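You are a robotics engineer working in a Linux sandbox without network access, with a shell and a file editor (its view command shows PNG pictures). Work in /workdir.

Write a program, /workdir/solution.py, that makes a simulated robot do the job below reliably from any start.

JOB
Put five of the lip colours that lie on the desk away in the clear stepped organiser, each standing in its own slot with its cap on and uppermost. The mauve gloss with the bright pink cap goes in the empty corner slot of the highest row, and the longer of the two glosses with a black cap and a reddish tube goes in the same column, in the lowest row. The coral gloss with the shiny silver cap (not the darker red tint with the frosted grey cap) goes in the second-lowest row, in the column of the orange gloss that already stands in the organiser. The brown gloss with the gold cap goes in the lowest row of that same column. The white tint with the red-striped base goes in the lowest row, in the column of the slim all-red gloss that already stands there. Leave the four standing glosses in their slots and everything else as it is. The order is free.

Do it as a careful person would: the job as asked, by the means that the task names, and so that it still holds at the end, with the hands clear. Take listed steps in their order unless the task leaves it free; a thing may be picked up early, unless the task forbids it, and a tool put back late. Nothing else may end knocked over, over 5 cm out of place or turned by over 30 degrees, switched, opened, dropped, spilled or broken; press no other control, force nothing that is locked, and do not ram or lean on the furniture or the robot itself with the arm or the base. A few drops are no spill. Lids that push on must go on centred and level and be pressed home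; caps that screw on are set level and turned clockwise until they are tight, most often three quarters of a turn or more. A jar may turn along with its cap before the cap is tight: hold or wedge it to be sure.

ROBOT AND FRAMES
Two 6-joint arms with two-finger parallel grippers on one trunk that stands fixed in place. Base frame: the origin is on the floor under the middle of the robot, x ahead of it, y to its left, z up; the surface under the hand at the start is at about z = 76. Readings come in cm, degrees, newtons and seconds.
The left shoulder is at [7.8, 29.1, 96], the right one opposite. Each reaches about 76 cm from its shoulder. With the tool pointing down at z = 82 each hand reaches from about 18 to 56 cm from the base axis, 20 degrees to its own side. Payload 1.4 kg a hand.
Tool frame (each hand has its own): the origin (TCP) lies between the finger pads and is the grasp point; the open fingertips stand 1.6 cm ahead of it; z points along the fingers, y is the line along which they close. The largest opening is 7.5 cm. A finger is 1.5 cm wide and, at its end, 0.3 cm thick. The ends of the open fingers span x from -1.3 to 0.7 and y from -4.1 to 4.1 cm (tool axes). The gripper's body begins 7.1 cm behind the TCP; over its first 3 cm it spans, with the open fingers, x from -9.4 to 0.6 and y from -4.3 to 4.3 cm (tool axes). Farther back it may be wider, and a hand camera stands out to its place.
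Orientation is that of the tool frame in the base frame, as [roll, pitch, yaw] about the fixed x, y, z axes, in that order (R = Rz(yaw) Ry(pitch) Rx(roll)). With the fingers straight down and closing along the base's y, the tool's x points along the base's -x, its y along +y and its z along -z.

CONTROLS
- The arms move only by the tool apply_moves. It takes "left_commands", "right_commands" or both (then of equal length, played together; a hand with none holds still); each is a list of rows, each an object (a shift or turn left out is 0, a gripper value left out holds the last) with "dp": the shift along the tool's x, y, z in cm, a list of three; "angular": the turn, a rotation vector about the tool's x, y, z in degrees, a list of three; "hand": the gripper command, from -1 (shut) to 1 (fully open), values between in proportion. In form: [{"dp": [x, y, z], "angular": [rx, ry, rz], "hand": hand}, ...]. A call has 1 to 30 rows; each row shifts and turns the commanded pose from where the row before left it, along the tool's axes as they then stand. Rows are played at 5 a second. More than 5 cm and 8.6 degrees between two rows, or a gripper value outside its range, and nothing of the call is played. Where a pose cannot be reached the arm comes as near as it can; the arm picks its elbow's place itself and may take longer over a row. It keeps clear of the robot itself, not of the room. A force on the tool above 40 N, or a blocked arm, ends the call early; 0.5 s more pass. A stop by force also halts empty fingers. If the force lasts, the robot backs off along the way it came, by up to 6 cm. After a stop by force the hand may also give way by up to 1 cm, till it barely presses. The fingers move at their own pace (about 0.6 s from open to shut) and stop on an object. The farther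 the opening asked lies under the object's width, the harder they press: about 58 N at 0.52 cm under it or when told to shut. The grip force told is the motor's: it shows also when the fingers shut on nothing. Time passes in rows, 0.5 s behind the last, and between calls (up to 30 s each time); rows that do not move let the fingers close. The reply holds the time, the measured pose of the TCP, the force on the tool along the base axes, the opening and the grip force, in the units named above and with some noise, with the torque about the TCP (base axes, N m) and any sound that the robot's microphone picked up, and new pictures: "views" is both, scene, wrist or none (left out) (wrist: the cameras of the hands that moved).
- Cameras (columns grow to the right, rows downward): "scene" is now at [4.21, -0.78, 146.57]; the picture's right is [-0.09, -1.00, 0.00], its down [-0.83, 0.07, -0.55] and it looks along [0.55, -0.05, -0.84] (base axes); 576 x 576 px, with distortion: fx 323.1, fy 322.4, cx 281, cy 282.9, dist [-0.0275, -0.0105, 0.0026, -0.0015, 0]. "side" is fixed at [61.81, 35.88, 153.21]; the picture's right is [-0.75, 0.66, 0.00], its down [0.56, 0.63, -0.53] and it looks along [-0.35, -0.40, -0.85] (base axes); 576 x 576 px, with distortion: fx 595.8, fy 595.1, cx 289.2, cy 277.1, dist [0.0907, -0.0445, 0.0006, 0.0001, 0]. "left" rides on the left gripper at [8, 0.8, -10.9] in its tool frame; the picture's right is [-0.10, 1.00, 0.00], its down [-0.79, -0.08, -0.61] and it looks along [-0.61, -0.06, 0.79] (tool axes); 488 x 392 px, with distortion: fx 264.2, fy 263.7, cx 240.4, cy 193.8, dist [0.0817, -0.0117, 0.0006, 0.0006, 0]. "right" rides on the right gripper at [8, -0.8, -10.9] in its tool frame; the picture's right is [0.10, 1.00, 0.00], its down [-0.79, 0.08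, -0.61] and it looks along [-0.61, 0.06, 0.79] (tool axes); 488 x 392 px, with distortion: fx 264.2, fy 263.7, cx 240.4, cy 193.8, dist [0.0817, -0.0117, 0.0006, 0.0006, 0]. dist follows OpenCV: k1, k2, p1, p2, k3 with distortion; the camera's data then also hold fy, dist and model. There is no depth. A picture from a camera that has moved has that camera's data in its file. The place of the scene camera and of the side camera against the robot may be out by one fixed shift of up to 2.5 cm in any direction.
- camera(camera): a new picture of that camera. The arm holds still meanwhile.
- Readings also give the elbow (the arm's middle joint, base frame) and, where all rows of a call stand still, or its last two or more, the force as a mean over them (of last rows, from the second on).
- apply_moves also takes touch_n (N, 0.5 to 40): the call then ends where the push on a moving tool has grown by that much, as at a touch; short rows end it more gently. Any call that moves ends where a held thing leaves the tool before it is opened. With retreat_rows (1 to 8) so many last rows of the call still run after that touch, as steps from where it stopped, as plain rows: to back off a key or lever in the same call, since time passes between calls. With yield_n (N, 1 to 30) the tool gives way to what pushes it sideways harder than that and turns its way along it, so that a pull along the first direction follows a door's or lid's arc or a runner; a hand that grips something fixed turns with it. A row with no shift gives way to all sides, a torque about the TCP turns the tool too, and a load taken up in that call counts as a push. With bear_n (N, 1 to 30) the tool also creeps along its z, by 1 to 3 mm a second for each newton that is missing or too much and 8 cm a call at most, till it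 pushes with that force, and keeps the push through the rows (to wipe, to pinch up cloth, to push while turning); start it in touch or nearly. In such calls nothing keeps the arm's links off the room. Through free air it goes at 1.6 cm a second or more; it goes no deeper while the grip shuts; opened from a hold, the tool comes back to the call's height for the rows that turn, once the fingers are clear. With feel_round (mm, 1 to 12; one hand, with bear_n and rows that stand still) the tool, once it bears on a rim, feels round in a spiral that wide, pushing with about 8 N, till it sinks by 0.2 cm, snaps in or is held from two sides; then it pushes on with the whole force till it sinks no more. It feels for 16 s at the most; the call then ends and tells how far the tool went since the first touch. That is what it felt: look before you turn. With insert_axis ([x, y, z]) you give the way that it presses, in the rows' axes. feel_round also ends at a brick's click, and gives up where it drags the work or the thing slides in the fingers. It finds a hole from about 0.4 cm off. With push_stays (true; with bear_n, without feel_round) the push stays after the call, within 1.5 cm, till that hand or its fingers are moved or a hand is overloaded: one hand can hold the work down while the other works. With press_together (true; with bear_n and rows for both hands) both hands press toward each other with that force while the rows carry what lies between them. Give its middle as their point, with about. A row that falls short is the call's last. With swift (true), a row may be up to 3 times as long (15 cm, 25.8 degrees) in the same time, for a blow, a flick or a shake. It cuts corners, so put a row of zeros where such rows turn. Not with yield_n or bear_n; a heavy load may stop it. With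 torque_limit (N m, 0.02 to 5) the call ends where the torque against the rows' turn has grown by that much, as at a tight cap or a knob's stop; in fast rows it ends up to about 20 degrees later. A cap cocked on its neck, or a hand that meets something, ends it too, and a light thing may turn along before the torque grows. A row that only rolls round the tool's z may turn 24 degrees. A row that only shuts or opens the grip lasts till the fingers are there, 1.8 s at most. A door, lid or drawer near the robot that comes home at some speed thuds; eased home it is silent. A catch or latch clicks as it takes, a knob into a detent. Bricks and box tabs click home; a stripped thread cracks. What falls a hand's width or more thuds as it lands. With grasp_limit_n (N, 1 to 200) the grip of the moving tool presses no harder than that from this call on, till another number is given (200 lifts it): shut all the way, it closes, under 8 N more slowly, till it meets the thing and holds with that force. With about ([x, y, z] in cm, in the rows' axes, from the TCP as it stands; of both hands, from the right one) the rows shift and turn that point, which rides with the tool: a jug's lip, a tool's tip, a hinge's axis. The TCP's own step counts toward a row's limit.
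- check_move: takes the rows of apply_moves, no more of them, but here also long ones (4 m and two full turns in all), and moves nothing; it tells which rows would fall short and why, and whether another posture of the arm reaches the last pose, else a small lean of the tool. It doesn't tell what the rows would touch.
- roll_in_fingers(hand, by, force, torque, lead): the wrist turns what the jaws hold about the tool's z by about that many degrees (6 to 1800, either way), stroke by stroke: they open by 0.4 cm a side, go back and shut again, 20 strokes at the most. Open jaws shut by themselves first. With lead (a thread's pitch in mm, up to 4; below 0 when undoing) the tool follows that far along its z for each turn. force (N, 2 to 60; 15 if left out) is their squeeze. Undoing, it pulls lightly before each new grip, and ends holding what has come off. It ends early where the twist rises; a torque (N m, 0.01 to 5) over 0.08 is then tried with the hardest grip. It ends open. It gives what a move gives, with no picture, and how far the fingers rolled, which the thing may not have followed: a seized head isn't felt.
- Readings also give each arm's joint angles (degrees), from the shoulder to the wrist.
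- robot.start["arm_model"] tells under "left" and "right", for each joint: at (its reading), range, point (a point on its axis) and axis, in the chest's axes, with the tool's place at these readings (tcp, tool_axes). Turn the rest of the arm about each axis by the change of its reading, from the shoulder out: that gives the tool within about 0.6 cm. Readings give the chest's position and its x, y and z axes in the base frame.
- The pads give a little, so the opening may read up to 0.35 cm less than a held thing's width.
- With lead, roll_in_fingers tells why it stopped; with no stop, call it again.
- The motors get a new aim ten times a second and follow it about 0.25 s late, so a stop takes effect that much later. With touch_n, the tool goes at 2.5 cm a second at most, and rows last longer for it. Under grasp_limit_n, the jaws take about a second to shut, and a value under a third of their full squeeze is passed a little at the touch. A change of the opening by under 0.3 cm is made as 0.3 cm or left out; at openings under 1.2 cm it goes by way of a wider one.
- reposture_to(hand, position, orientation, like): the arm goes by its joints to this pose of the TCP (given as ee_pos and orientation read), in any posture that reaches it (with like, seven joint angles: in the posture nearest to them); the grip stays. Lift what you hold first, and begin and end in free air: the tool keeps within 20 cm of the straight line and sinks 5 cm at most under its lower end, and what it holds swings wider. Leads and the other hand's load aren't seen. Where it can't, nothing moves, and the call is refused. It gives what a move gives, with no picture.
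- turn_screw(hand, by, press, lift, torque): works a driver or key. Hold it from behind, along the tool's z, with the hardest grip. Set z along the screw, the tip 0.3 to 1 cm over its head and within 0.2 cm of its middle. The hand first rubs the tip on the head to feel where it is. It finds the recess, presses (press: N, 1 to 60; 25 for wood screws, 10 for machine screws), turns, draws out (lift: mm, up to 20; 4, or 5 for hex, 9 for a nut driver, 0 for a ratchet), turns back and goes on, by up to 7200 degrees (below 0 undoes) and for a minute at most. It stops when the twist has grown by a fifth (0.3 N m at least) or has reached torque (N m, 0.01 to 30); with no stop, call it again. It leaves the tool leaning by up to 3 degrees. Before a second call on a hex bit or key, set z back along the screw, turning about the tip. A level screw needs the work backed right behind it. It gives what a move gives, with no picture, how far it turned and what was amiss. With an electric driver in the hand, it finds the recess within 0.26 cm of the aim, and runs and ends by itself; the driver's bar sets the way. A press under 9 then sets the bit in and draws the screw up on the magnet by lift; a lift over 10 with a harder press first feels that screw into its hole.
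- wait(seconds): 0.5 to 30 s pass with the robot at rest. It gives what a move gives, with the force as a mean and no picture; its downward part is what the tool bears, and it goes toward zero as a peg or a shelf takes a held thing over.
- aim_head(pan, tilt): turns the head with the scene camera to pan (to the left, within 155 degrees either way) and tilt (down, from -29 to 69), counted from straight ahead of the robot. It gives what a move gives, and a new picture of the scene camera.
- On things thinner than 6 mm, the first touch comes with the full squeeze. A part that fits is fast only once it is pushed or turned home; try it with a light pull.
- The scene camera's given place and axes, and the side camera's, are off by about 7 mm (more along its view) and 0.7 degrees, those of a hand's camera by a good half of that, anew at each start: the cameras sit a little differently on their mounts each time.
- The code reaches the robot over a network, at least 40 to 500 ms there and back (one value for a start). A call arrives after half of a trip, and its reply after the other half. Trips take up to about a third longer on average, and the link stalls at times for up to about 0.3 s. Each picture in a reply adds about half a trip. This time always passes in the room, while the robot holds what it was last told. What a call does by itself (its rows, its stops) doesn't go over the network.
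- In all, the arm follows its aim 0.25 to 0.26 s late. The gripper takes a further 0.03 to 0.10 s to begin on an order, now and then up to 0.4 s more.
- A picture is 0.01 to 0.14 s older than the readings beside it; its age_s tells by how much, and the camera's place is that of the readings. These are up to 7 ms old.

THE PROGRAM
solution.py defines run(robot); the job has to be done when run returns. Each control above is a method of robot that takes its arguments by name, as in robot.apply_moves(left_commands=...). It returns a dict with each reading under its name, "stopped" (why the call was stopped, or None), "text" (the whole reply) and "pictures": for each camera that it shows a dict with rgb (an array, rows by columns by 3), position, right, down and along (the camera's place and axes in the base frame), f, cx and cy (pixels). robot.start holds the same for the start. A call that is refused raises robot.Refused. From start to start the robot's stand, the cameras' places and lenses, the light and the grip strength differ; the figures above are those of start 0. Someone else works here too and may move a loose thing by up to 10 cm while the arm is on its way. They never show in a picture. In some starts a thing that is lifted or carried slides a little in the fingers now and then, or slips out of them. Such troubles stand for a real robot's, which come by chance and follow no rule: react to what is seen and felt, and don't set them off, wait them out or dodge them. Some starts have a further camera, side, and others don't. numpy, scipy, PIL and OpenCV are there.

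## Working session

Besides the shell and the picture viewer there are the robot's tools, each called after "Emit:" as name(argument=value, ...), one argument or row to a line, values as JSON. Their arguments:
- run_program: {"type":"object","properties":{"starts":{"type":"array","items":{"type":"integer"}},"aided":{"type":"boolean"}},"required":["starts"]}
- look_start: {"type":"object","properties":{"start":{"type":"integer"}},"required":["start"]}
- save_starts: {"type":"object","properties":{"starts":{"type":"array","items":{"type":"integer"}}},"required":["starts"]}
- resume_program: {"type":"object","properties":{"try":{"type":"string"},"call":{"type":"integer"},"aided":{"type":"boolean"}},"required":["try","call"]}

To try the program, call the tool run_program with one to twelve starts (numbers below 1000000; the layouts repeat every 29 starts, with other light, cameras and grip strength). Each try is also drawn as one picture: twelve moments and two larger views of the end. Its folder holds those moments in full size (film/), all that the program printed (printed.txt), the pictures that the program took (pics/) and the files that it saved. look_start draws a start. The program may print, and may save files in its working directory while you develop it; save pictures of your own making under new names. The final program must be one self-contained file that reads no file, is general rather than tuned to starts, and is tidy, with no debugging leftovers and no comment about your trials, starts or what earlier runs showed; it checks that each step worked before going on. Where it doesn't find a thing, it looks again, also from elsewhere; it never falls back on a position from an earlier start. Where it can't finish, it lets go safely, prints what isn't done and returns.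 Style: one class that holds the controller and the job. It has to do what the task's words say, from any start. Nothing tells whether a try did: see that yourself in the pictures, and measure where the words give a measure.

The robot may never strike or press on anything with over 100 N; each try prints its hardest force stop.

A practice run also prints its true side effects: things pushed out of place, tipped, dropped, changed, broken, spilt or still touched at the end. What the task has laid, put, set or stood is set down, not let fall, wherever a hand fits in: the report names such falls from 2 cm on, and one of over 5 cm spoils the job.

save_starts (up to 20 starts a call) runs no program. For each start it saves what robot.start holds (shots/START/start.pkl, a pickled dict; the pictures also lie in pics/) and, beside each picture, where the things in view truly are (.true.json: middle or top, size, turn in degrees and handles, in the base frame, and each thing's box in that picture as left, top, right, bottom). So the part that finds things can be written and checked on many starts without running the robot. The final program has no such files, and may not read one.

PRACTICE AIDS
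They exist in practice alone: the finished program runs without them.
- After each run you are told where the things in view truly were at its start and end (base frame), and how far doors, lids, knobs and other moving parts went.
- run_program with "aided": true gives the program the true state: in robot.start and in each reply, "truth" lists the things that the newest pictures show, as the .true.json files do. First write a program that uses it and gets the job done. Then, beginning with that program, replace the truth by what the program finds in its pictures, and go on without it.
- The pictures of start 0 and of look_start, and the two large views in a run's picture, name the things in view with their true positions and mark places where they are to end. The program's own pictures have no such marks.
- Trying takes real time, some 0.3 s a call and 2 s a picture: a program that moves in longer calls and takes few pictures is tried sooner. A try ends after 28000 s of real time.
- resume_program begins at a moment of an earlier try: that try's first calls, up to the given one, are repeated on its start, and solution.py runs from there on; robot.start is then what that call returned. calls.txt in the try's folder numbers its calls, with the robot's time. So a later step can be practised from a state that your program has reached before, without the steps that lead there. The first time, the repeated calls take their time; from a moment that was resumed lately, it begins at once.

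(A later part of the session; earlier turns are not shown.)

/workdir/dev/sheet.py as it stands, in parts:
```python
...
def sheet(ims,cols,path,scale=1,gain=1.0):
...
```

View /workdir/viz/a.png

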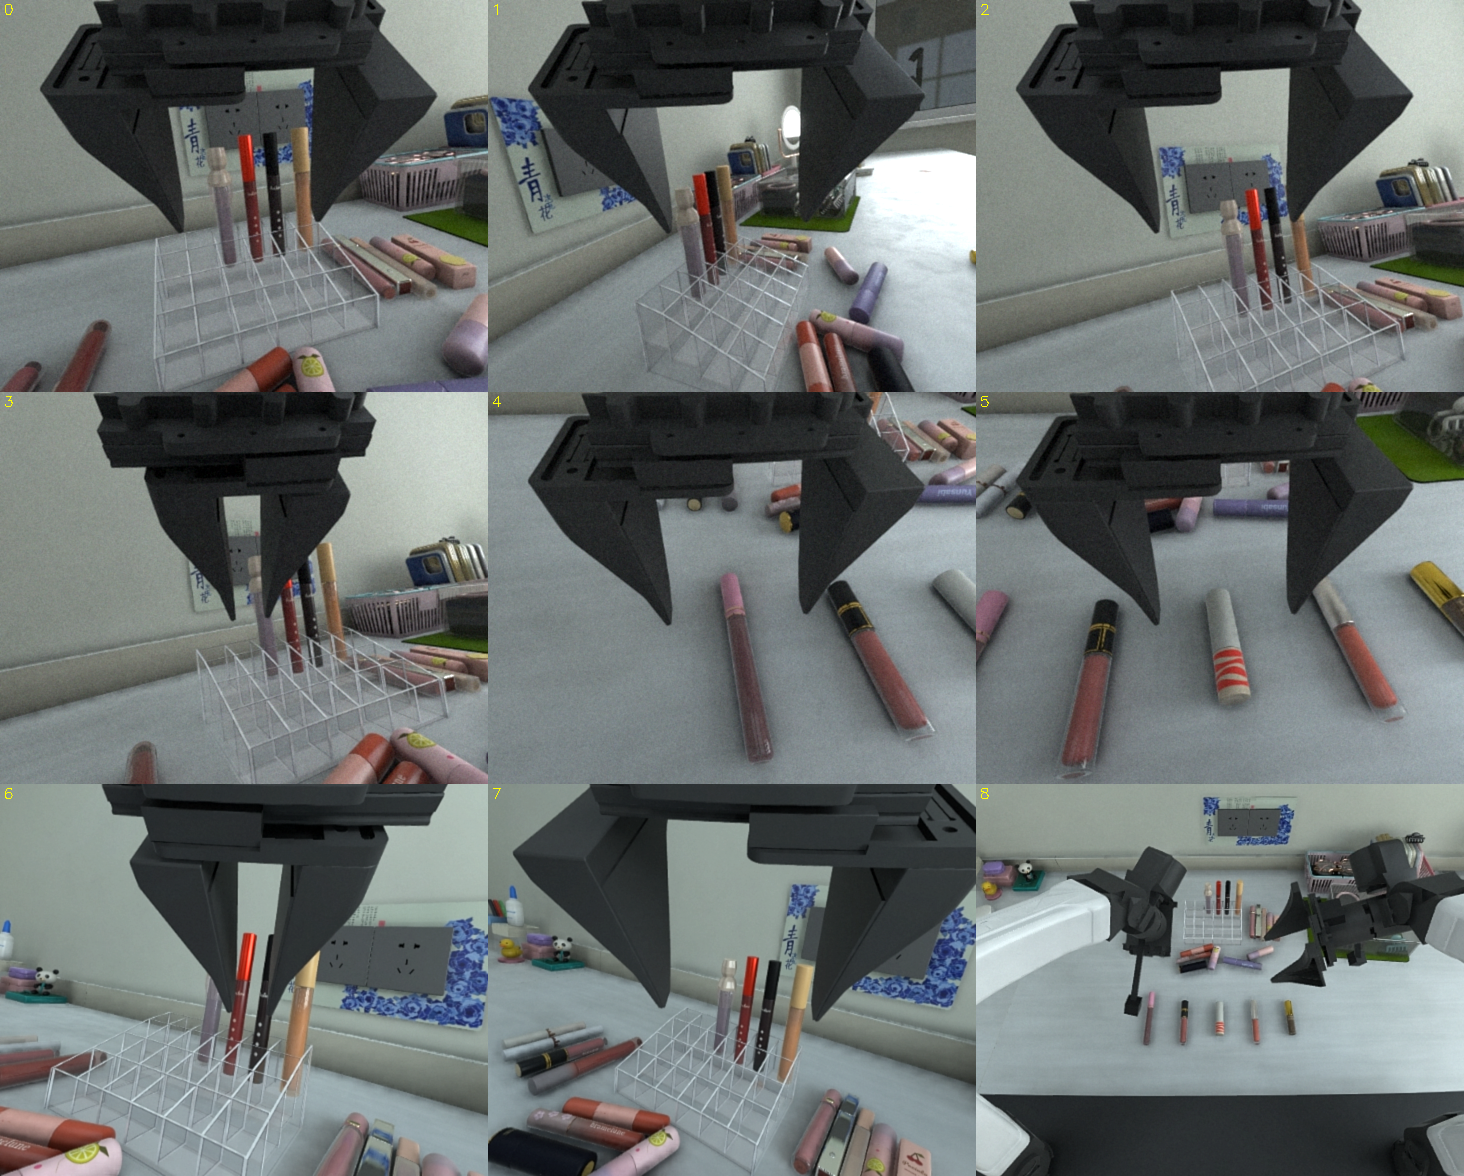

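View /workdir/viz/b.png

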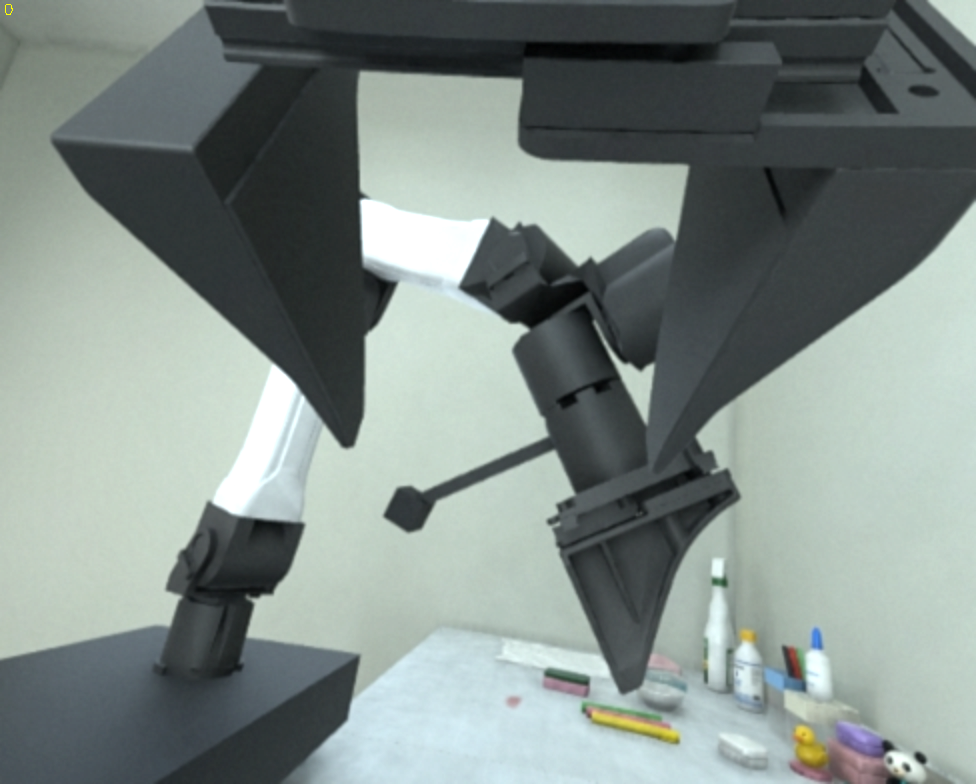

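```bash
cd /workdir
cat > dev/vis.py <<'E'
import numpy as np, cv2, itertools
from collections import namedtuple
from scipy.ndimage import map_coordinates
UP=np.array([0,0,1.])
def rot(v): return cv2.Rodrigues(np.asarray(v,float))[0]
def rotvec(R): return cv2.Rodrigues(np.asarray(R,float))[0].ravel()
def unit(v): return v/np.linalg.norm(v,axis=-1,keepdims=True)
def rpy(a):
    r,p,y=np.radians(a); return rot([0,0,y])@rot([0,p,0])@rot([r,0,0])
View=namedtuple('View','rgb pos axes focal centre dist')
def view_of(p):
    A=np.c_[p['right'],p['down'],p['along']]; u,_,v=np.linalg.svd(A)
    return View(np.asarray(p['rgb'],np.float32),np.array(p['position'],float),u@v,np.array([p['f'],p.get('fy',p['f'])]),np.array([p['cx'],p['cy']]),np.array(p.get('dist',np.zeros(5)),float))
def distort(v,n):
    x,y=n[...,0],n[...,1]; k1,k2,p1,p2,k3=v.dist; r=np.minimum(x*x+y*y,2.5); g=1+r*(k1+r*(k2+r*k3))
    return np.stack([x*g+2*p1*x*y+p2*(r+2*x*x),y*g+2*p2*x*y+p1*(r+2*y*y)],-1)
def project(v,P):
    c=(P-v.pos)@v.axes
    return distort(v,c[...,:2]/np.maximum(c[...,2:],1e-3))*v.focal+v.centre
def rays(v,px):
    d=(np.asarray(px,float)-v.centre)/v.focal; n=d.copy()
    for _ in range(8): n+=d-distort(v,n)
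    return unit(np.concatenate([n,np.ones_like(n[...,:1])],-1))@v.axes.T
def sample(im,px,fill=0.):
    px=np.asarray(px,np.float32); flat=px.reshape(-1,2); n=len(flat); w=1024; pad=(-n)%w
    m=np.concatenate([flat,np.zeros((pad,2),np.float32)]).reshape(-1,w,2)
    o=cv2.remap(im,m,None,cv2.INTER_LINEAR,borderMode=cv2.BORDER_CONSTANT,borderValue=(fill,)*4)
    return o.reshape(-1,*im.shape[2:])[:n].reshape(px.shape[:-1]+im.shape[2:])
def nudged(v,x,about):
    R=rot(x[:3]); return v._replace(pos=about+R@(v.pos-about)+x[3:6],axes=R@v.axes)

GEO=dict(h=np.array([2.3,3.1,3.9,4.7,5.5]),a=np.linspace(-5,5,5),b=np.linspace(-7.5,7.5,7))
def rim_points(per=3,geo=GEO):
    a,b,h=geo['a'],geo['b'],geo['h']; f=(np.arange(per)+1)/(per+1); P=[];D=[];F=[]
    for i in range(5):
        for j in range(7):
            p=np.array([a[i],b[j],h[i]])
            if i<4:
                d=np.array([a[i+1],b[j],h[i+1]])-p
                for t in f: P.append(p+t*d); D.append(unit(d)); F.append(j)
            if j<6:
                d=np.array([0,b[j+1]-b[j],0])
                for t in f: P.append(p+t*d); D.append(unit(d)); F.append(7+i)
    return np.array(P),np.array(D),np.array(F)
def hessian(gray,s):
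    g=cv2.GaussianBlur(gray,(0,0),s)
    k=dict(ksize=1)
    return np.dstack([cv2.Sobel(g,-1,2,0,**k),cv2.Sobel(g,-1,1,1,**k)/4,cv2.Sobel(g,-1,0,2,**k)])*s*s
def normals(v,P,D):
    u=project(v,P); t=unit(project(v,P+0.1*D)-u); return u,np.stack([-t[...,1],t[...,0]],-1)
def ridge_at(H,px,n):
    h=sample(H,px); return -(h[...,0]*n[...,0]**2+2*h[...,1]*n[...,0]*n[...,1]+h[...,2]*n[...,1]**2)
def loggray(v): return np.log(v.rgb.mean(2)+20)
def peaks(resp,offs):
    k=np.clip(resp.argmax(1),1,len(offs)-2); i=np.arange(len(k)); a,b,c=resp[i,k-1],resp[i,k],resp[i,k+1]
    return offs[k]+(offs[1]-offs[0])*np.clip(0.5*(a-c)/np.minimum(a-2*b+c,-1e-9),-1,1),b
def measure_rims(v,H,P,D,reach):
    u,n=normals(v,P,D); t=np.stack([n[:,1],-n[:,0]],-1); offs=np.arange(-reach,reach+.1,.5)
    px=u[:,None,None]+offs[None,:,None,None]*n[:,None,None]+np.array([-2,0,2])[None,None,:,None]*t[:,None,None]
    r=ridge_at(H,px,n[:,None,None]).mean(2)
    o,s=peaks(np.minimum(r,0.06+0.1*r)*np.exp(-0.25*(offs/reach)**2),offs)
    return u+o[:,None]*n,n,np.clip(s/0.015,0,1)
def refine_grid(v,H,P,D,reaches=(5,4,3,2,2),v0=None):
    c=P.mean(0); x=np.zeros(6); prior=np.array([1/.1]*3+[1/2.]*3)
    for reach in reaches:
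        w=nudged(v,x,c); tgt,n,s=measure_rims(w,H,P,D,reach)
        for _ in range(3):
            f=lambda x:((project(nudged(v,x,c),P)-tgt)*n).sum(1)
            r=f(x); J=np.stack([(f(x+e*1e-4)-r)/1e-4 for e in np.eye(6)],1)
            wt=s/(1+(r/(0.25*reach))**2)
            x=x-np.linalg.solve(J.T@(J*wt[:,None])+np.diag(prior**2),J.T@(wt*r)+prior**2*x)
    w=nudged(v,x,c); u,n=normals(w,P,D)
    return w,np.clip(ridge_at(H,u,n)/0.02,-1,1).mean(),np.sqrt((wt*r*r).sum()/wt.sum())
def search_grid(v,P,D,F,span=9,spread=1.5,keep=8):
    c=P.mean(0); dist=np.linalg.norm(c-v.pos); z=unit(c-v.pos); x=unit(np.cross(z,UP)); A=np.c_[x,np.cross(z,x),z]
    f=min(dist*6.5,v.focal[0]); m=int(f*np.radians(span)); half=np.array([int(f*11/dist),int(f*8/dist)])
    W,Hh=2*(half+m); virt=View(None,v.pos,A,np.array([f,f]),(half+m).astype(float),np.zeros(5))
    px=project(v,v.pos+rays(virt,np.stack(np.meshgrid(np.arange(W),np.arange(Hh)),-1)))
    g=loggray(v); Hf=hessian(g,1.1)
    fam=F>=7; maps=[]
    lam=-(Hf[...,0]+Hf[...,2])/2+np.hypot((Hf[...,0]-Hf[...,2])/2,Hf[...,1])
    u,n=normals(v,P,D)
    for k in (0,1):
        d=D[fam==k][0]; X=v.pos+dist*rays(v,np.stack(np.meshgrid(np.arange(g.shape[1]),np.arange(g.shape[0])),-1)[::8,::8])
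        nn=normals(v,X,d)[1]; q=cv2.resize(np.dstack([nn[...,0]**2,2*nn[...,0]*nn[...,1],nn[...,1]**2]).astype(np.float32),g.shape[::-1])
        r=np.clip(-(Hf*q).sum(2)/0.02,-1,1)
        r=cv2.GaussianBlur(np.maximum(r,0),(0,0),1.2); r-=cv2.GaussianBlur(r,(0,0),6)
        maps.append(sample(r,px))
    out=[]
    for off in itertools.product((-spread,0,spread),repeat=3):
        pos=v.pos+A@np.array(off)*[1,1,1]; z2=unit(c-pos); A2=rot(np.cross(z,z2))@A
        for roll in np.radians([-6,-4,-2,0,2,4,6]):
            A3=A2@rot([0,0,roll]); u=np.round(project(virt._replace(pos=pos,axes=A3),P)-m).astype(int)
            ok=(u>=0).all(1)&(u<2*half).all(1); S=0
            for k in (0,1):
                T=np.zeros(2*half[::-1],np.float32); uu=u[ok&(fam==k)]; np.add.at(T,(uu[:,1],uu[:,0]),1)
                S=S+cv2.matchTemplate(maps[k],T,cv2.TM_CCORR)
            for _ in range(3):
                _,val,_,loc=cv2.minMaxLoc(S); out.append((val,loc,pos,A3)); cv2.circle(S,loc,4,-99,-1)
    out.sort(key=lambda o:-o[0]); picked=[]; res=[]
    for val,loc,pos,A3 in out:
        if any(np.hypot(loc[0]-l[0],loc[1]-l[1])<4 for l in picked): continue
        picked.append(loc); seen=rays(virt,np.array(loc)+half)
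        R=A3@A.T@rot(np.cross(seen,z))
        res.append(refine_grid(v._replace(pos=pos,axes=R@v.axes),Hf,P,D))
        if len(picked)>=keep: break
    res.sort(key=lambda r:-r[1]); return res
def placed(c,yaw,per=3,geo=GEO):
    P,D,F=rim_points(per,geo); R=rot([0,0,yaw]); return P@R.T+c,D@R.T,F
def draw(v,pts,col=(255,0,0),s=3,im=None):
    if im is None: im=cv2.resize(np.clip(v.rgb*1.4,0,255).astype(np.uint8),None,fx=s,fy=s,interpolation=cv2.INTER_CUBIC)
    for u in pts: cv2.circle(im,tuple(np.round((u+.5)*s-.5).astype(int).tolist()),1,col,-1)
    return im
SHIFT=[(0,0),(5,-5),(5,5),(10,0),(5,0)]
def true_org(start): return np.r_[np.array([59.7,1.37])+SHIFT[start%29%5],76.],np.radians(-1.2)
E
cat > dev/t1.py <<'E'
import sys,pickle,time; sys.path.insert(0,'dev')
from vis import *; from sheet import sheet
np.set_printoptions(precision=1,suppress=True,linewidth=200)
ims=[]; out=[]
for st in range(4):
    L=pickle.load(open(f'runs/004_start{st}/log.pkl','rb')); P,D,F=placed(*true_org(st))
    for i,l in enumerate(L):
        if l['tag'] not in('org','hover'): continue
        v=view_of(l['pictures'][l['cam']]); t=time.time(); res=search_grid(v,P,D,F); w=res[0][0]
        other=[r[1] for r in res if np.abs(project(r[0],P)-project(w,P)).mean()>2]
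        out.append((st,i,l['cam'],w,v,l['read'],res[0][1]))
        if st<2: print(st,i,l['cam'],'sc %.2f next %.2f rms %.2f'%(res[0][1],max(other+[0]),res[0][2]),'dpos',w.pos-v.pos,'drot',np.degrees(rotvec(w.axes@v.axes.T)),'%.1fs'%(time.time()-t))
        if st==0 and i in(3,10,21,27):
            u=project(w,P); c=np.clip(u.mean(0).astype(int),[130,100],[358,292])*3
            ims.append(draw(w,u)[c[1]-300:c[1]+300,c[0]-390:c[0]+390][::-1,::-1])
sheet(ims,2,'viz/a.png'); pickle.dump(out,open('dev/fits.pkl','wb'))
E
python3 dev/t1.py
```

```text
0 2 left sc 0.84 next 0.76 rms 0.25 dpos [2.  0.7 1.4] drot [ 1.7  5.7 -2.4] 1.1s
0 3 left sc 0.77 next 0.75 rms 0.30 dpos [3.3 0.9 1.8] drot [ 2.2  5.6 -2.4] 0.8s
0 4 left sc 0.90 next 0.78 rms 0.28 dpos [1.5 1.1 0.3] drot [ 1.1  3.8 -3.2] 0.8s
0 5 left sc 0.83 next 0.73 rms 0.29 dpos [ 1.5  0.6 -0.4] drot [ 0.8  2.1 -2.5] 0.9s
0 6 left sc 0.85 next 0.74 rms 0.28 dpos [ 1.8  0.7 -0.7] drot [ 0.4  1.9 -2.6] 1.0s
0 7 left sc 0.90 next 0.80 rms 0.24 dpos [2.4 1.3 0.3] drot [ 0.7  3.9 -3. ] 0.9s
0 8 left sc 0.78 next 0.78 rms 0.24 dpos [3.8 0.2 2.2] drot [ 2.6  6.6 -1.8] 0.8s
0 9 left sc 0.79 next 0.70 rms 0.30 dpos [0.9 1.1 0.6] drot [ 2.1  4.5 -2.8] 0.9s
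0 10 left sc 0.75 next 0.75 rms 0.31 dpos [2.9 1.  1.4] drot [ 2.5  4.3 -2.4] 0.8s
0 11 left sc 0.89 next 0.75 rms 0.26 dpos [1.6 1.4 0.8] drot [ 1.3  4.7 -3.1] 0.9s
0 19 right sc 0.83 next 0.67 rms 0.31 dpos [ 3.3 -0.8  0.3] drot [-1.5  5.8  4.1] 0.9s
0 20 right sc 0.75 next 0.66 rms 0.33 dpos [ 2.2 -0.6  0.3] drot [-3.   5.8  3.4] 0.9s
0 21 right sc 0.85 next 0.71 rms 0.30 dpos [ 2.6 -0.1 -0.4] drot [-1.5  4.1  4.5] 0.9s
0 22 right sc 0.77 next 0.66 rms 0.31 dpos [ 2.2  0.8 -1.2] drot [-0.8  2.2  3.7] 0.8s
0 23 right sc 0.85 next 0.78 rms 0.28 dpos [ 2.5  0.6 -1.5] drot [-0.2  2.1  4. ] 1.0s
0 24 right sc 0.91 next 0.78 rms 0.26 dpos [ 3.4 -0.6 -0.8] drot [-0.5  3.9  4.5] 1.0s
0 25 right sc 0.84 next 0.69 rms 0.28 dpos [ 2.8 -0.9  0.9] drot [-3.   7.3  3.4] 0.9s
0 26 right sc 0.77 next 0.58 rms 0.31 dpos [ 2.3 -0.4  0.2] drot [-3.   4.4  3.7] 0.9s
0 27 right sc 0.74 next 0.69 rms 0.34 dpos [ 2.1 -0.3  0.2] drot [-3.1  4.2  3.8] 0.9s
0 28 right sc 0.87 next 0.75 rms 0.28 dpos [ 2.9 -0.7  0.2] drot [-2.1  4.7  4.2] 1.1s
1 2 left sc 0.76 next 0.66 rms 0.30 dpos [ 1.2 -0.3  0.6] drot [-0.8  5.1  2. ] 0.9s
1 3 left sc 0.87 next 0.75 rms 0.29 dpos [ 1.3 -0.3 -0. ] drot [-1.   4.9  1.1] 0.8s
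1 4 left sc 0.80 next 0.77 rms 0.29 dpos [ 0.8 -0.7 -0.7] drot [-0.5  4.1  1.5] 0.9s
1 5 left sc 0.92 next 0.80 rms 0.21 dpos [2.9 0.1 0.3] drot [-1.1  4.8  1.5] 1.3s
1 6 left sc 0.61 next 0.58 rms 0.28 dpos [ 1.3 -0.2  0.5] drot [-1.6  5.   1.1] 0.9s
1 7 left sc 0.76 next 0.68 rms 0.31 dpos [ 0.7 -0.4  0.5] drot [-1.3  4.9  0.8] 0.9s
1 8 left sc 0.89 next 0.78 rms 0.25 dpos [ 1.7 -0.1  0.7] drot [-1.1  5.2  1.3] 0.9s
1 16 right sc 0.84 next 0.73 rms 0.27 dpos [ 3.2 -1.   1.8] drot [1.1 6.1 0.8] 0.9s
1 17 right sc 0.79 next 0.59 rms 0.31 dpos [ 1.5 -0.7  1.6] drot [0.4 6.4 1.1] 0.9s
1 18 right sc 0.85 next 0.72 rms 0.29 dpos [ 2.  -0.8  0.7] drot [1.3 4.9 1.5] 0.9s
1 19 right sc 0.79 next 0.76 rms 0.31 dpos [ 1.7 -0.1 -0.1] drot [1.4 3.7 1. ] 0.8s
1 20 right sc 0.82 next 0.77 rms 0.26 dpos [ 2.3 -0.2 -0.4] drot [1.9 3.5 0.9] 0.9s
1 21 right sc 0.91 next 0.78 rms 0.27 dpos [ 3.  -1.1  0.5] drot [1.8 4.9 1.3] 0.9s
1 22 right sc 0.84 next 0.71 rms 0.26 dpos [ 2.  -0.7  1.9] drot [0.1 6.4 0.4] 0.8s
1 23 right sc 0.77 next 0.68 rms 0.29 dpos [ 1.3 -1.   1.2] drot [0.6 5.2 1.8] 0.8s
1 24 right sc 0.69 next 0.63 rms 0.32 dpos [ 1.  -0.9  1. ] drot [0.6 4.7 2. ] 0.8s
1 25 right sc 0.88 next 0.74 rms 0.27 dpos [ 1.9 -1.2  1.3] drot [1.  5.2 1.4] 0.8s
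```

View /workdir/viz/a.png

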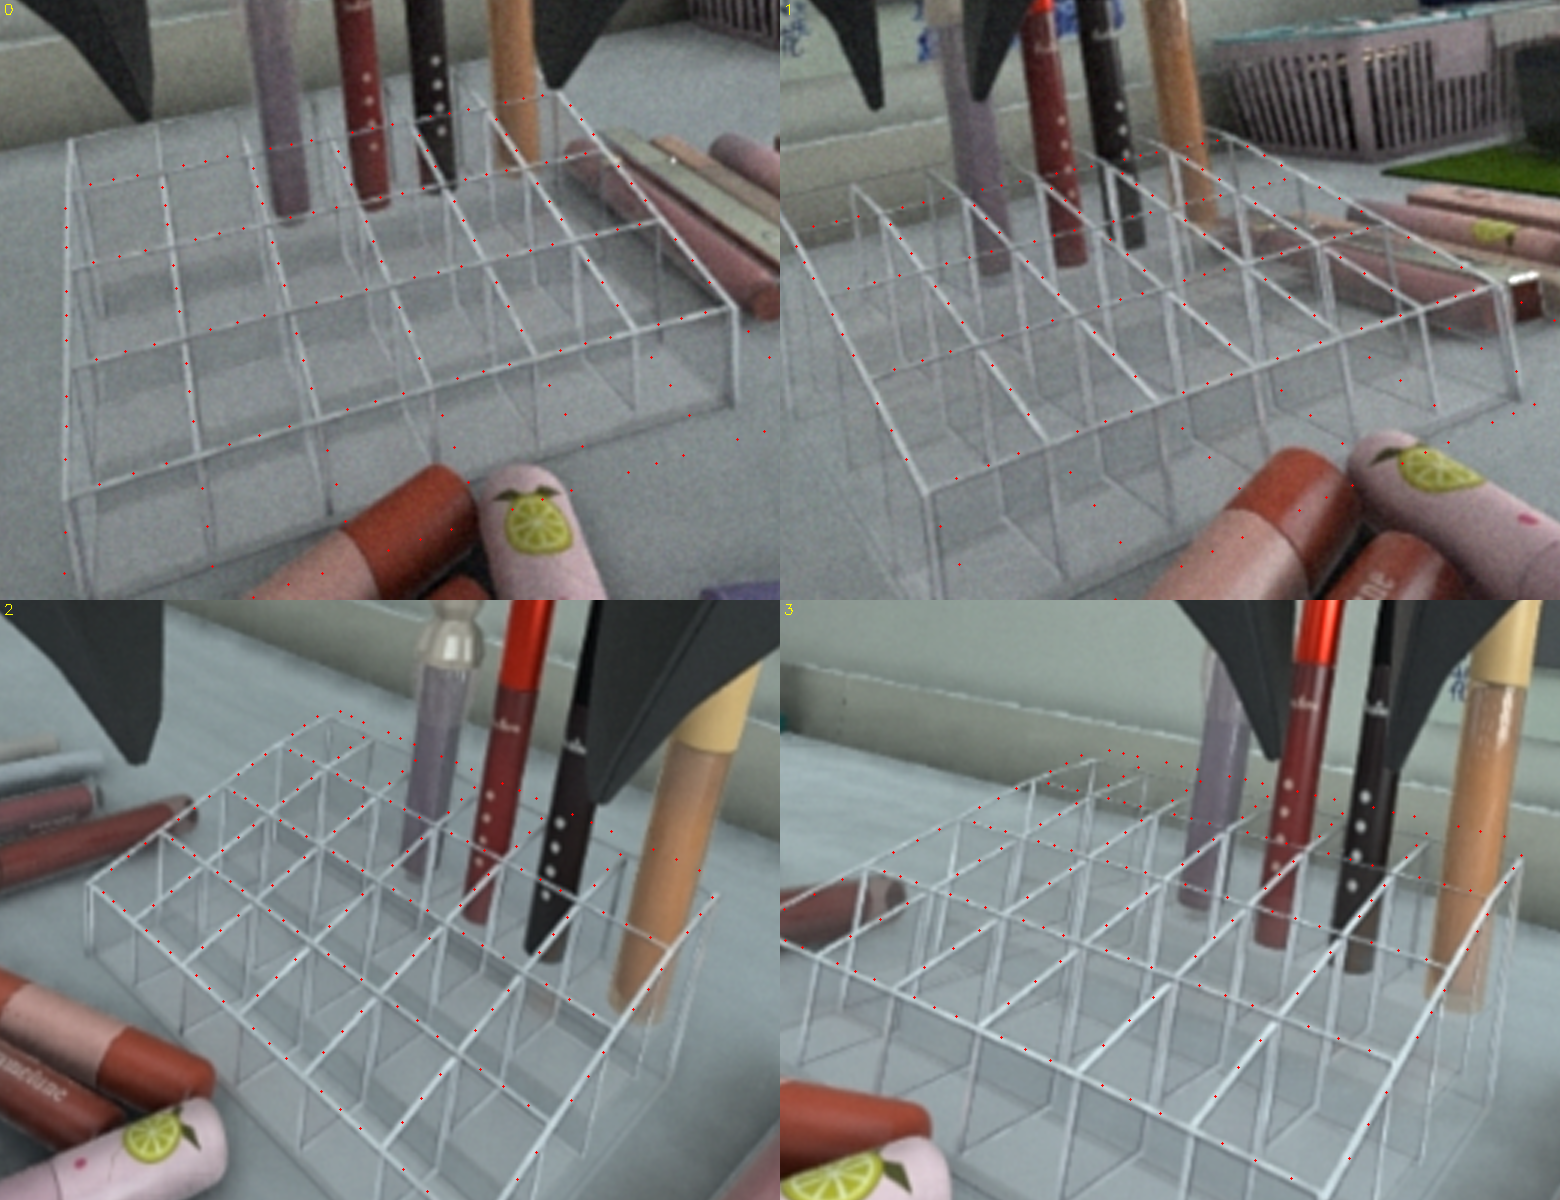

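```bash
cd /workdir; cat > dev/t2.py <<'E'
import sys,pickle,time; sys.path.insert(0,'dev')
from vis import *; from sheet import sheet
np.set_printoptions(precision=2,suppress=True,linewidth=200)
fits=[f for f in pickle.load(open('dev/fits.pkl','rb')) if f[2]=='right' and f[6]>0.7]
print(len(fits))
# refit with the first 4 lines only, then scan h4 and the lean of verticals
hs=np.arange(4.2,5.8,.05); S=np.zeros((2,len(hs))); leans=np.arange(-8,8.1,.5); V=np.zeros(len(leans)); zs=np.arange(-1,1,.05); B=np.zeros((3,len(zs)))
for st,i,h,w,v,read,sc in fits:
    c,yaw=true_org(st); P,D,F=placed(c,yaw); R=rot([0,0,yaw]); loc=(P-c)@R; k=loc[:,0]<2.6; H=hessian(loggray(w),1.1)
    w,_,_=refine_grid(w,H,P[k],D[k],(2,2))
    def sc(P,D): 
        u,n=normals(w,P@R.T+c,D@R.T); return np.clip(ridge_at(H,u,n)/0.03,-1,1).mean()
    for m,hh in enumerate(hs):
        g=dict(GEO); g['h']=np.r_[GEO['h'][:4],hh]; P2,D2,F2=rim_points(5,g); k2=(P2[:,0]>2.6)
        S[0,m]+=sc(P2[k2&(F2<7)],D2[k2&(F2<7)]); S[1,m]+=sc(P2[k2&(F2>=7)],D2[k2&(F2>=7)])
    for m,le in enumerate(leans):
        d=rot([0,np.radians(le),0])@UP
        Pv=np.array([np.array([GEO['a'][r],b,GEO['h'][r]])-t*d for r in range(4) for b in GEO['b'] for t in(0.8,1.2,1.6,2.0)])
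        V[m]+=sc(Pv,np.tile(d,(len(Pv),1)))
n=len(fits)
print(np.c_[hs,S.T/n][::2].T); print(np.c_[leans,V/n].T)
st,i,h,w,v,read,sc=[f for f in fits if f[0]==0 and f[1]==22][0]
im=cv2.resize(np.clip((w.rgb-40)*2,0,255).astype(np.uint8),None,fx=5,fy=5,interpolation=cv2.INTER_CUBIC)
u=project(w,placed(*true_org(0))[0]); c=(u.mean(0)*5).astype(int)
sheet([im[max(0,c[1]-550):c[1]+400,c[0]-550:c[0]+550][::-1,::-1]],1,'viz/a.png')
E
python3 dev/t2.py
```

```text
30
[[ 4.2   4.3   4.4   4.5   4.6   4.7   4.8   4.9   5.    5.1   5.2   5.3   5.4   5.5   5.6   5.7 ]
 [ 0.11  0.14  0.16  0.19  0.25  0.33  0.42  0.51  0.58  0.63  0.6   0.53  0.45  0.38  0.32  0.28]
 [ 0.02  0.01  0.02  0.04  0.05  0.01 -0.13 -0.25 -0.15  0.05  0.14  0.11  0.07  0.02  0.01  0.01]]
[[-8.   -7.5  -7.   -6.5  -6.   -5.5  -5.   -4.5  -4.   -3.5  -3.   -2.5  -2.   -1.5  -1.   -0.5   0.    0.5   1.    1.5   2.    2.5   3.    3.5   4.    4.5   5.    5.5   6.    6.5   7.    7.5
   8.  ]
 [-0.16 -0.15 -0.14 -0.13 -0.11 -0.09 -0.07 -0.05 -0.03  0.    0.03  0.06  0.1   0.13  0.17  0.21  0.25  0.29  0.33  0.36  0.39  0.43  0.46  0.48  0.5   0.52  0.54  0.55  0.55  0.55  0.55  0.54
   0.53]]
```

View /workdir/viz/a.png

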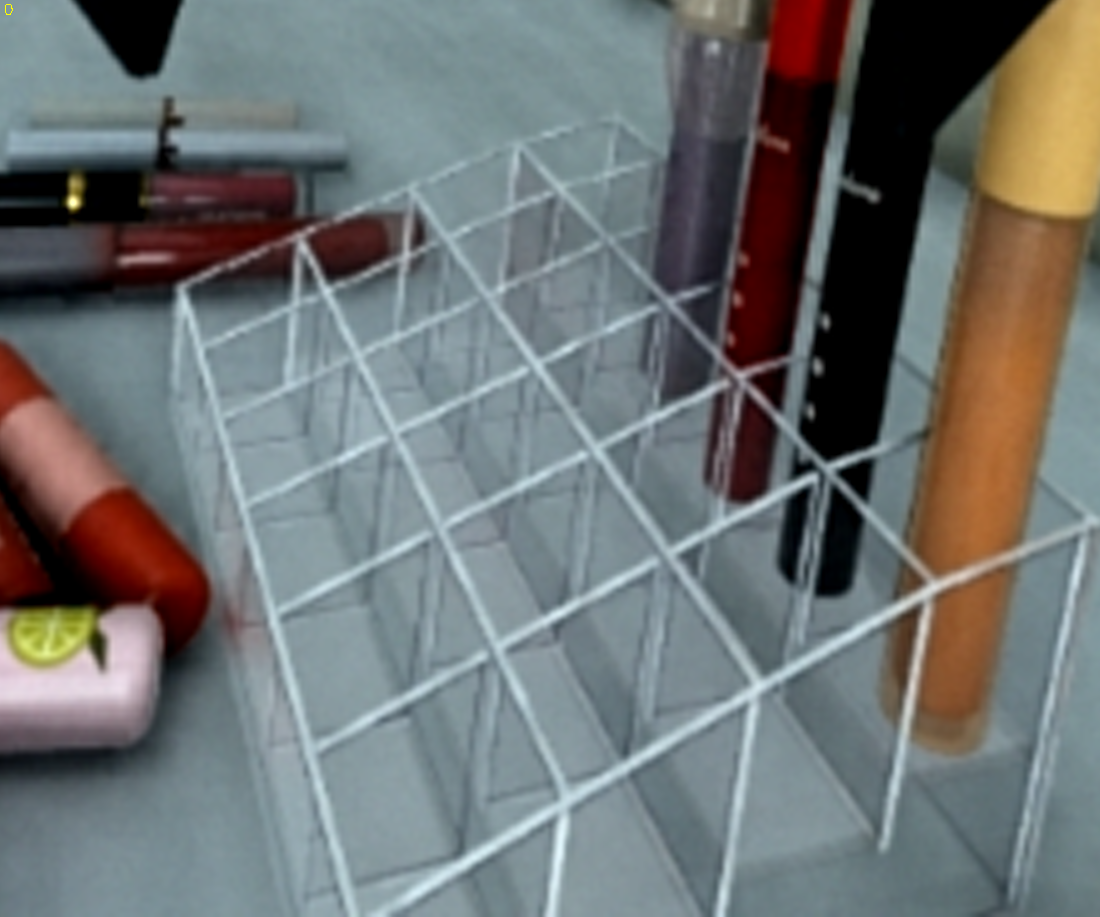

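```bash
cd /workdir; cat > dev/t3.py <<'E'
import sys,pickle,time; sys.path.insert(0,'dev')
from vis import *; from sheet import sheet
from scipy.optimize import least_squares
from scipy.sparse import lil_matrix
np.set_printoptions(precision=2,suppress=True,linewidth=200)
fits=[f for f in pickle.load(open('dev/fits.pkl','rb')) if f[6]>0.8]
views=[]
for st,i,h,w,v,read,sc in fits:
    c,yaw=true_org(st); R=rot([0,0,yaw]); views.append(w._replace(pos=(w.pos-c)@R,axes=R.T@w.axes))
Hs=[hessian(loggray(w),1.0) for w in views]
def model(g):
    geo=dict(a=np.r_[g[0],-2.5,g[1],2.5,g[2]],b=np.r_[-g[3],-5,-2.5,0,2.5,5,g[3]],h=np.r_[2.5,g[4:8]])
    P,D,F=rim_points(4,geo); k=F!=11
    Pv=np.array([[geo['a'][r],b,geo['h'][r]-t] for r in range(5) for b in geo['b'][[0,6]] for t in(0.6,1.0,1.4,1.8,2.2)])
    return np.r_[P[k],Pv],np.r_[D[k],np.tile(UP,(len(Pv),1))],geo
g=np.array([-5,0,5,7.5,3.55,4.6,5.65,6.3]); 
T=rot([0,np.radians(-6),0]); views=[w._replace(pos=T@(w.pos-[-5,0,2.3])+[-5,0,2.5],axes=T@w.axes) for w in views]
for it,reach in enumerate((3,3,2,2,1.5)):
    P,D,geo=model(g); views=[refine_grid(w,H,P,D,(reach,))[0] for w,H in zip(views,Hs)]
    M=[measure_rims(w,H,P,D,reach) for w,H in zip(views,Hs)]
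    def f(x):
        P=model(x[:8])[0]
        return np.concatenate([((project(nudged(w,x[8+6*k:14+6*k],np.zeros(3)),P)-m[0])*m[1]).sum(1)*m[2] for k,(w,m) in enumerate(zip(views,M))])
    n=len(P); S=lil_matrix((n*len(views),8+6*len(views)),dtype=int); S[:,:8]=1
    for k in range(len(views)): S[k*n:k*n+n,8+6*k:14+6*k]=1
    r=least_squares(f,np.r_[g,np.zeros(6*len(views))],jac_sparsity=S,loss='soft_l1',f_scale=.3,x_scale='jac',max_nfev=25)
    g=r.x[:8]; views=[nudged(w,r.x[8+6*k:14+6*k],np.zeros(3)) for k,w in enumerate(views)]
    print(g,np.median(abs(r.fun)))
# profile of ridge response down the front wall and side walls
P,D,geo=model(g); zs=np.arange(-1.2,1.5,.1)
for name,Pl,d in (('front',[[geo['a'][0],b,0] for b in np.arange(-7,7.1,.5)],[0,1.,0]),('side',[[a,b,0] for a in np.arange(-4.5,4.6,.5) for b in geo['b'][[0,6]]],[1.,0,0])):
    print(name,np.array([np.mean([np.clip(ridge_at(H,*normals(w,np.array(Pl)+z*UP,np.array(d)))/0.02,-1,1).mean() for w,H in zip(views,Hs)]) for z in zs]))
print(zs)
# height from truth boxes of lying things
import json
res=[]
for (st,i,h,_,v,read,sc),w in zip(fits,views):
    L=pickle.load(open(f'runs/004_start{st}/log.pkl','rb')); c,yaw=true_org(st); R=rot([0,0,yaw])
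    for t in L[i]['truth']:
        if t['name'] in('purple lip cream','black lipstick') and min(t['box'][:2])>3 and t['box'][2]<484:
            print(t['name'],t['box'],project(w,(np.array(t['centre'])-c)@R),project(w,(np.array(t['centre'])-c)@R+UP))
    if st>0: break
pickle.dump((fits,views),open('dev/ba.pkl','wb'))
E
python3 dev/t3.py
```

```text
[-5.03  0.    5.05  7.5   3.49  4.52  5.56  6.25] 0.14497062677372552
[-5.03  0.    5.06  7.5   3.49  4.52  5.56  6.26] 0.1488275410886365
[-5.04  0.    5.06  7.5   3.48  4.51  5.54  6.26] 0.12802053940245273
[-5.04 -0.    5.06  7.5   3.48  4.51  5.53  6.26] 0.1273739392936663
[-5.04 -0.    5.06  7.5   3.48  4.51  5.53  6.26] 0.1113092297450646
front [-0.01 -0.02 -0.03 -0.04 -0.03 -0.    0.04  0.11  0.18  0.08 -0.35 -0.65 -0.65 -0.37  0.02  0.4   0.58  0.54  0.44  0.33  0.23  0.15  0.1   0.07  0.05  0.03  0.02]
side [-0.13 -0.12 -0.1  -0.08 -0.05  0.01  0.1   0.16  0.16  0.06 -0.09 -0.17 -0.15 -0.07 -0.01  0.01  0.01  0.   -0.01 -0.02 -0.03 -0.02  0.01  0.02  0.02 -0.01 -0.03]
[-1.2 -1.1 -1.  -0.9 -0.8 -0.7 -0.6 -0.5 -0.4 -0.3 -0.2 -0.1  0.   0.1  0.2  0.3  0.4  0.5  0.6  0.7  0.8  0.9  1.   1.1  1.2  1.3  1.4]Traceback (most recent call last):
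  File "/workdir/dev/t3.py", line 40, in <module>
    if t['name'] in('purple lip cream','black lipstick') and min(t['box'][:2])>3 and t['box'][2]<484:
                                                                 ~^^^^^^^
KeyError: 'box'
```

```bash
cd /workdir
python3 - <<'E'
import re
s=open('dev/vis.py').read()
s=s.replace("GEO=dict(h=np.array([2.3,3.1,3.9,4.7,5.5]),a=np.linspace(-5,5,5)","GEO=dict(h=np.array([2.5,3.49,4.51,5.53,6.26]),a=np.array([-5.04,-2.5,0,2.5,5.05])")
s=s.replace("""    return np.array(P),np.array(D),np.array(F)
""","""            if j in (0,6):
                for t in (0.6,1.3,2.0): P.append(p-t*UP); D.append(UP); F.append(12)
    P,D,F=np.array(P),np.array(D),np.array(F)
    return P,D,F
""")
s=s.replace("fam=F>=7; maps=[]","fam=(F>=7)*1+(F>=12); maps=[]").replace("for k in (0,1):\n        d=","for k in (0,1,2):\n        d=").replace("            for k in (0,1):","            for k in (0,1,2):")
open('dev/vis.py','w').write(s)
E
sed -i 's/if st<2: print/if st<4 and (i%2==0 or res[0][1]-max(other+[0])<0.08): print/' dev/t1.py; python3 dev/t1.py
```

```text
0 2 left sc 0.75 next 0.67 rms 0.27 dpos [-0.8  0.6 -0.5] drot [ 2.  -1.5 -2. ] 1.2s
0 4 left sc 0.79 next 0.72 rms 0.25 dpos [-0.3  0.8 -0.2] drot [ 2.1 -1.2 -2.2] 1.0s
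0 6 left sc 0.75 next 0.66 rms 0.25 dpos [-0.   0.7  0.1] drot [ 1.6 -2.1 -2. ] 1.4s
0 8 left sc 0.78 next 0.70 rms 0.26 dpos [-0.9  0.5 -0.7] drot [ 2.3 -0.7 -2.1] 1.1s
0 9 left sc 0.73 next 0.67 rms 0.28 dpos [-0.6  0.8 -0.4] drot [ 2.8 -1.2 -1.6] 1.1s
0 10 left sc 0.75 next 0.67 rms 0.27 dpos [-0.4  0.9 -0.3] drot [ 2.7 -1.  -1.7] 1.1s
0 19 right sc 0.80 next 0.76 rms 0.23 dpos [ 0.7 -0.6 -1.2] drot [-2.3 -1.   3.7] 1.2s
0 20 right sc 0.72 next 0.60 rms 0.25 dpos [ 1.  -0.6 -0.8] drot [-3.3 -0.1  3.2] 1.1s
0 22 right sc 0.85 next 0.70 rms 0.24 dpos [ 0.8  0.6 -0.4] drot [-2.2 -1.7  3.1] 1.1s
0 24 right sc 0.82 next 0.73 rms 0.20 dpos [ 0.9  0.2 -0.6] drot [-2.6 -0.8  3.4] 1.2s
0 26 right sc 0.76 next 0.68 rms 0.24 dpos [ 1.  -0.2 -0.5] drot [-3.8 -0.8  2.6] 1.1s
0 28 right sc 0.82 next 0.69 rms 0.21 dpos [ 1.  -0.3 -0.7] drot [-3.2 -0.6  3.2] 1.1s
1 2 left sc 0.84 next 0.74 rms 0.24 dpos [-0.1 -0.4 -0.7] drot [-0.8 -1.1  2.1] 1.2s
1 4 left sc 0.80 next 0.74 rms 0.22 dpos [-0.6 -0.5 -0.3] drot [0.3 0.  2.1] 1.0s
1 5 left sc 0.74 next 0.69 rms 0.25 dpos [-0.6 -0.8 -0.3] drot [ 0.2 -0.7  2.6] 1.3s
1 6 left sc 0.69 next 0.61 rms 0.27 dpos [-0.2 -0.5 -0.4] drot [-1.1 -0.6  2. ] 1.4s
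1 7 left sc 0.76 next 0.70 rms 0.25 dpos [-0.2 -0.6 -0.4] drot [-1.1 -0.4  1.5] 1.2s
1 8 left sc 0.80 next 0.72 rms 0.25 dpos [-0.2 -0.6 -0.5] drot [-0.5 -0.5  2.3] 1.3s
1 16 right sc 0.81 next 0.78 rms 0.25 dpos [ 0.1 -0.6 -0.1] drot [ 0.4 -0.7  0.4] 1.3s
1 18 right sc 0.85 next 0.70 rms 0.22 dpos [ 0.2 -0.4  0.4] drot [ 0.  -0.1  0.6] 1.1s
1 20 right sc 0.82 next 0.73 rms 0.20 dpos [ 0.3 -0.1  0.8] drot [ 0.2 -0.4  0.3] 1.3s
1 22 right sc 0.75 next 0.66 rms 0.25 dpos [-0.2 -0.7 -0. ] drot [ 0.  -0.6  0.5] 1.1s
1 24 right sc 0.75 next 0.65 rms 0.25 dpos [-0.2 -0.8  0.5] drot [-0.1 -0.2  1. ] 1.1s
2 2 left sc 0.43 next 0.35 rms 0.52 dpos [-1.9 -0.4  1.2] drot [-0.8 -9.5  5.8] 1.4s
2 3 left sc 0.54 next 0.49 rms 0.26 dpos [-0.9 -1.3  0.5] drot [-5.2 -6.1  1.6] 1.1s
2 4 left sc 0.79 next 0.66 rms 0.23 dpos [-0.9 -1.8 -0.4] drot [-3.1 -4.   1.8] 1.2s
2 5 left sc 0.72 next 0.71 rms 0.24 dpos [-1.5 -1.5 -0.1] drot [-2.1 -4.   1.7] 1.2s
2 6 left sc 0.56 next 0.52 rms 0.26 dpos [-0.8  0.6  2.1] drot [-2.3 -9.1  2.1] 1.3s
2 8 left sc 0.82 next 0.72 rms 0.22 dpos [ 0.1 -1.2 -0.6] drot [-4.7 -4.8  1.8] 1.2s
2 9 left sc 0.45 next 0.44 rms 0.36 dpos [-0.7  2.9  0.1] drot [-3.8 -5.6  1.9] 1.2s
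2 10 left sc 0.68 next 0.59 rms 0.28 dpos [-0.5 -1.7  0.4] drot [-3.7 -4.6  0.9] 1.1s
2 20 right sc 0.81 next 0.69 rms 0.22 dpos [-1.1  1.  -1.3] drot [ 2.6 -1.  -4.4] 1.1s
2 22 right sc 0.79 next 0.70 rms 0.27 dpos [-0.5  0.9 -1. ] drot [ 4.3 -1.2 -3.3] 1.1s
2 24 right sc 0.87 next 0.72 rms 0.24 dpos [-0.7  1.  -1.2] drot [ 3.3 -1.5 -4.4] 1.1s
3 2 left sc 0.83 next 0.70 rms 0.27 dpos [ 0.7  0.7 -1. ] drot [ 3.   0.9 -2.6] 1.1s
3 4 left sc 0.73 next 0.67 rms 0.26 dpos [ 0.5 -0.2 -0.8] drot [ 1.6 -1.3 -2.4] 1.5s
3 5 left sc 0.72 next 0.66 rms 0.27 dpos [ 0.8  0.6 -0.9] drot [ 3.5  0.3 -2.1] 1.0s
3 6 left sc 0.77 next 0.73 rms 0.27 dpos [ 0.8  0.4 -0.8] drot [ 3.5  0.5 -2.4] 0.9s
3 16 right sc 0.82 next 0.69 rms 0.23 dpos [-2.1  0.2 -0.1] drot [ 0.9 -3.4  0. ] 1.2s
3 17 right sc 0.86 next 0.79 rms 0.22 dpos [-1.9 -0.5  0.5] drot [ 0.2 -4.6 -0.1] 1.4s
3 18 right sc 0.82 next 0.70 rms 0.23 dpos [-2.5 -0.1 -0.8] drot [ 0.4 -2.3  0.1] 1.2s
3 20 right sc 0.88 next 0.73 rms 0.22 dpos [-1.9  0.3 -0. ] drot [ 1.1 -3.4 -0. ] 1.3s
```

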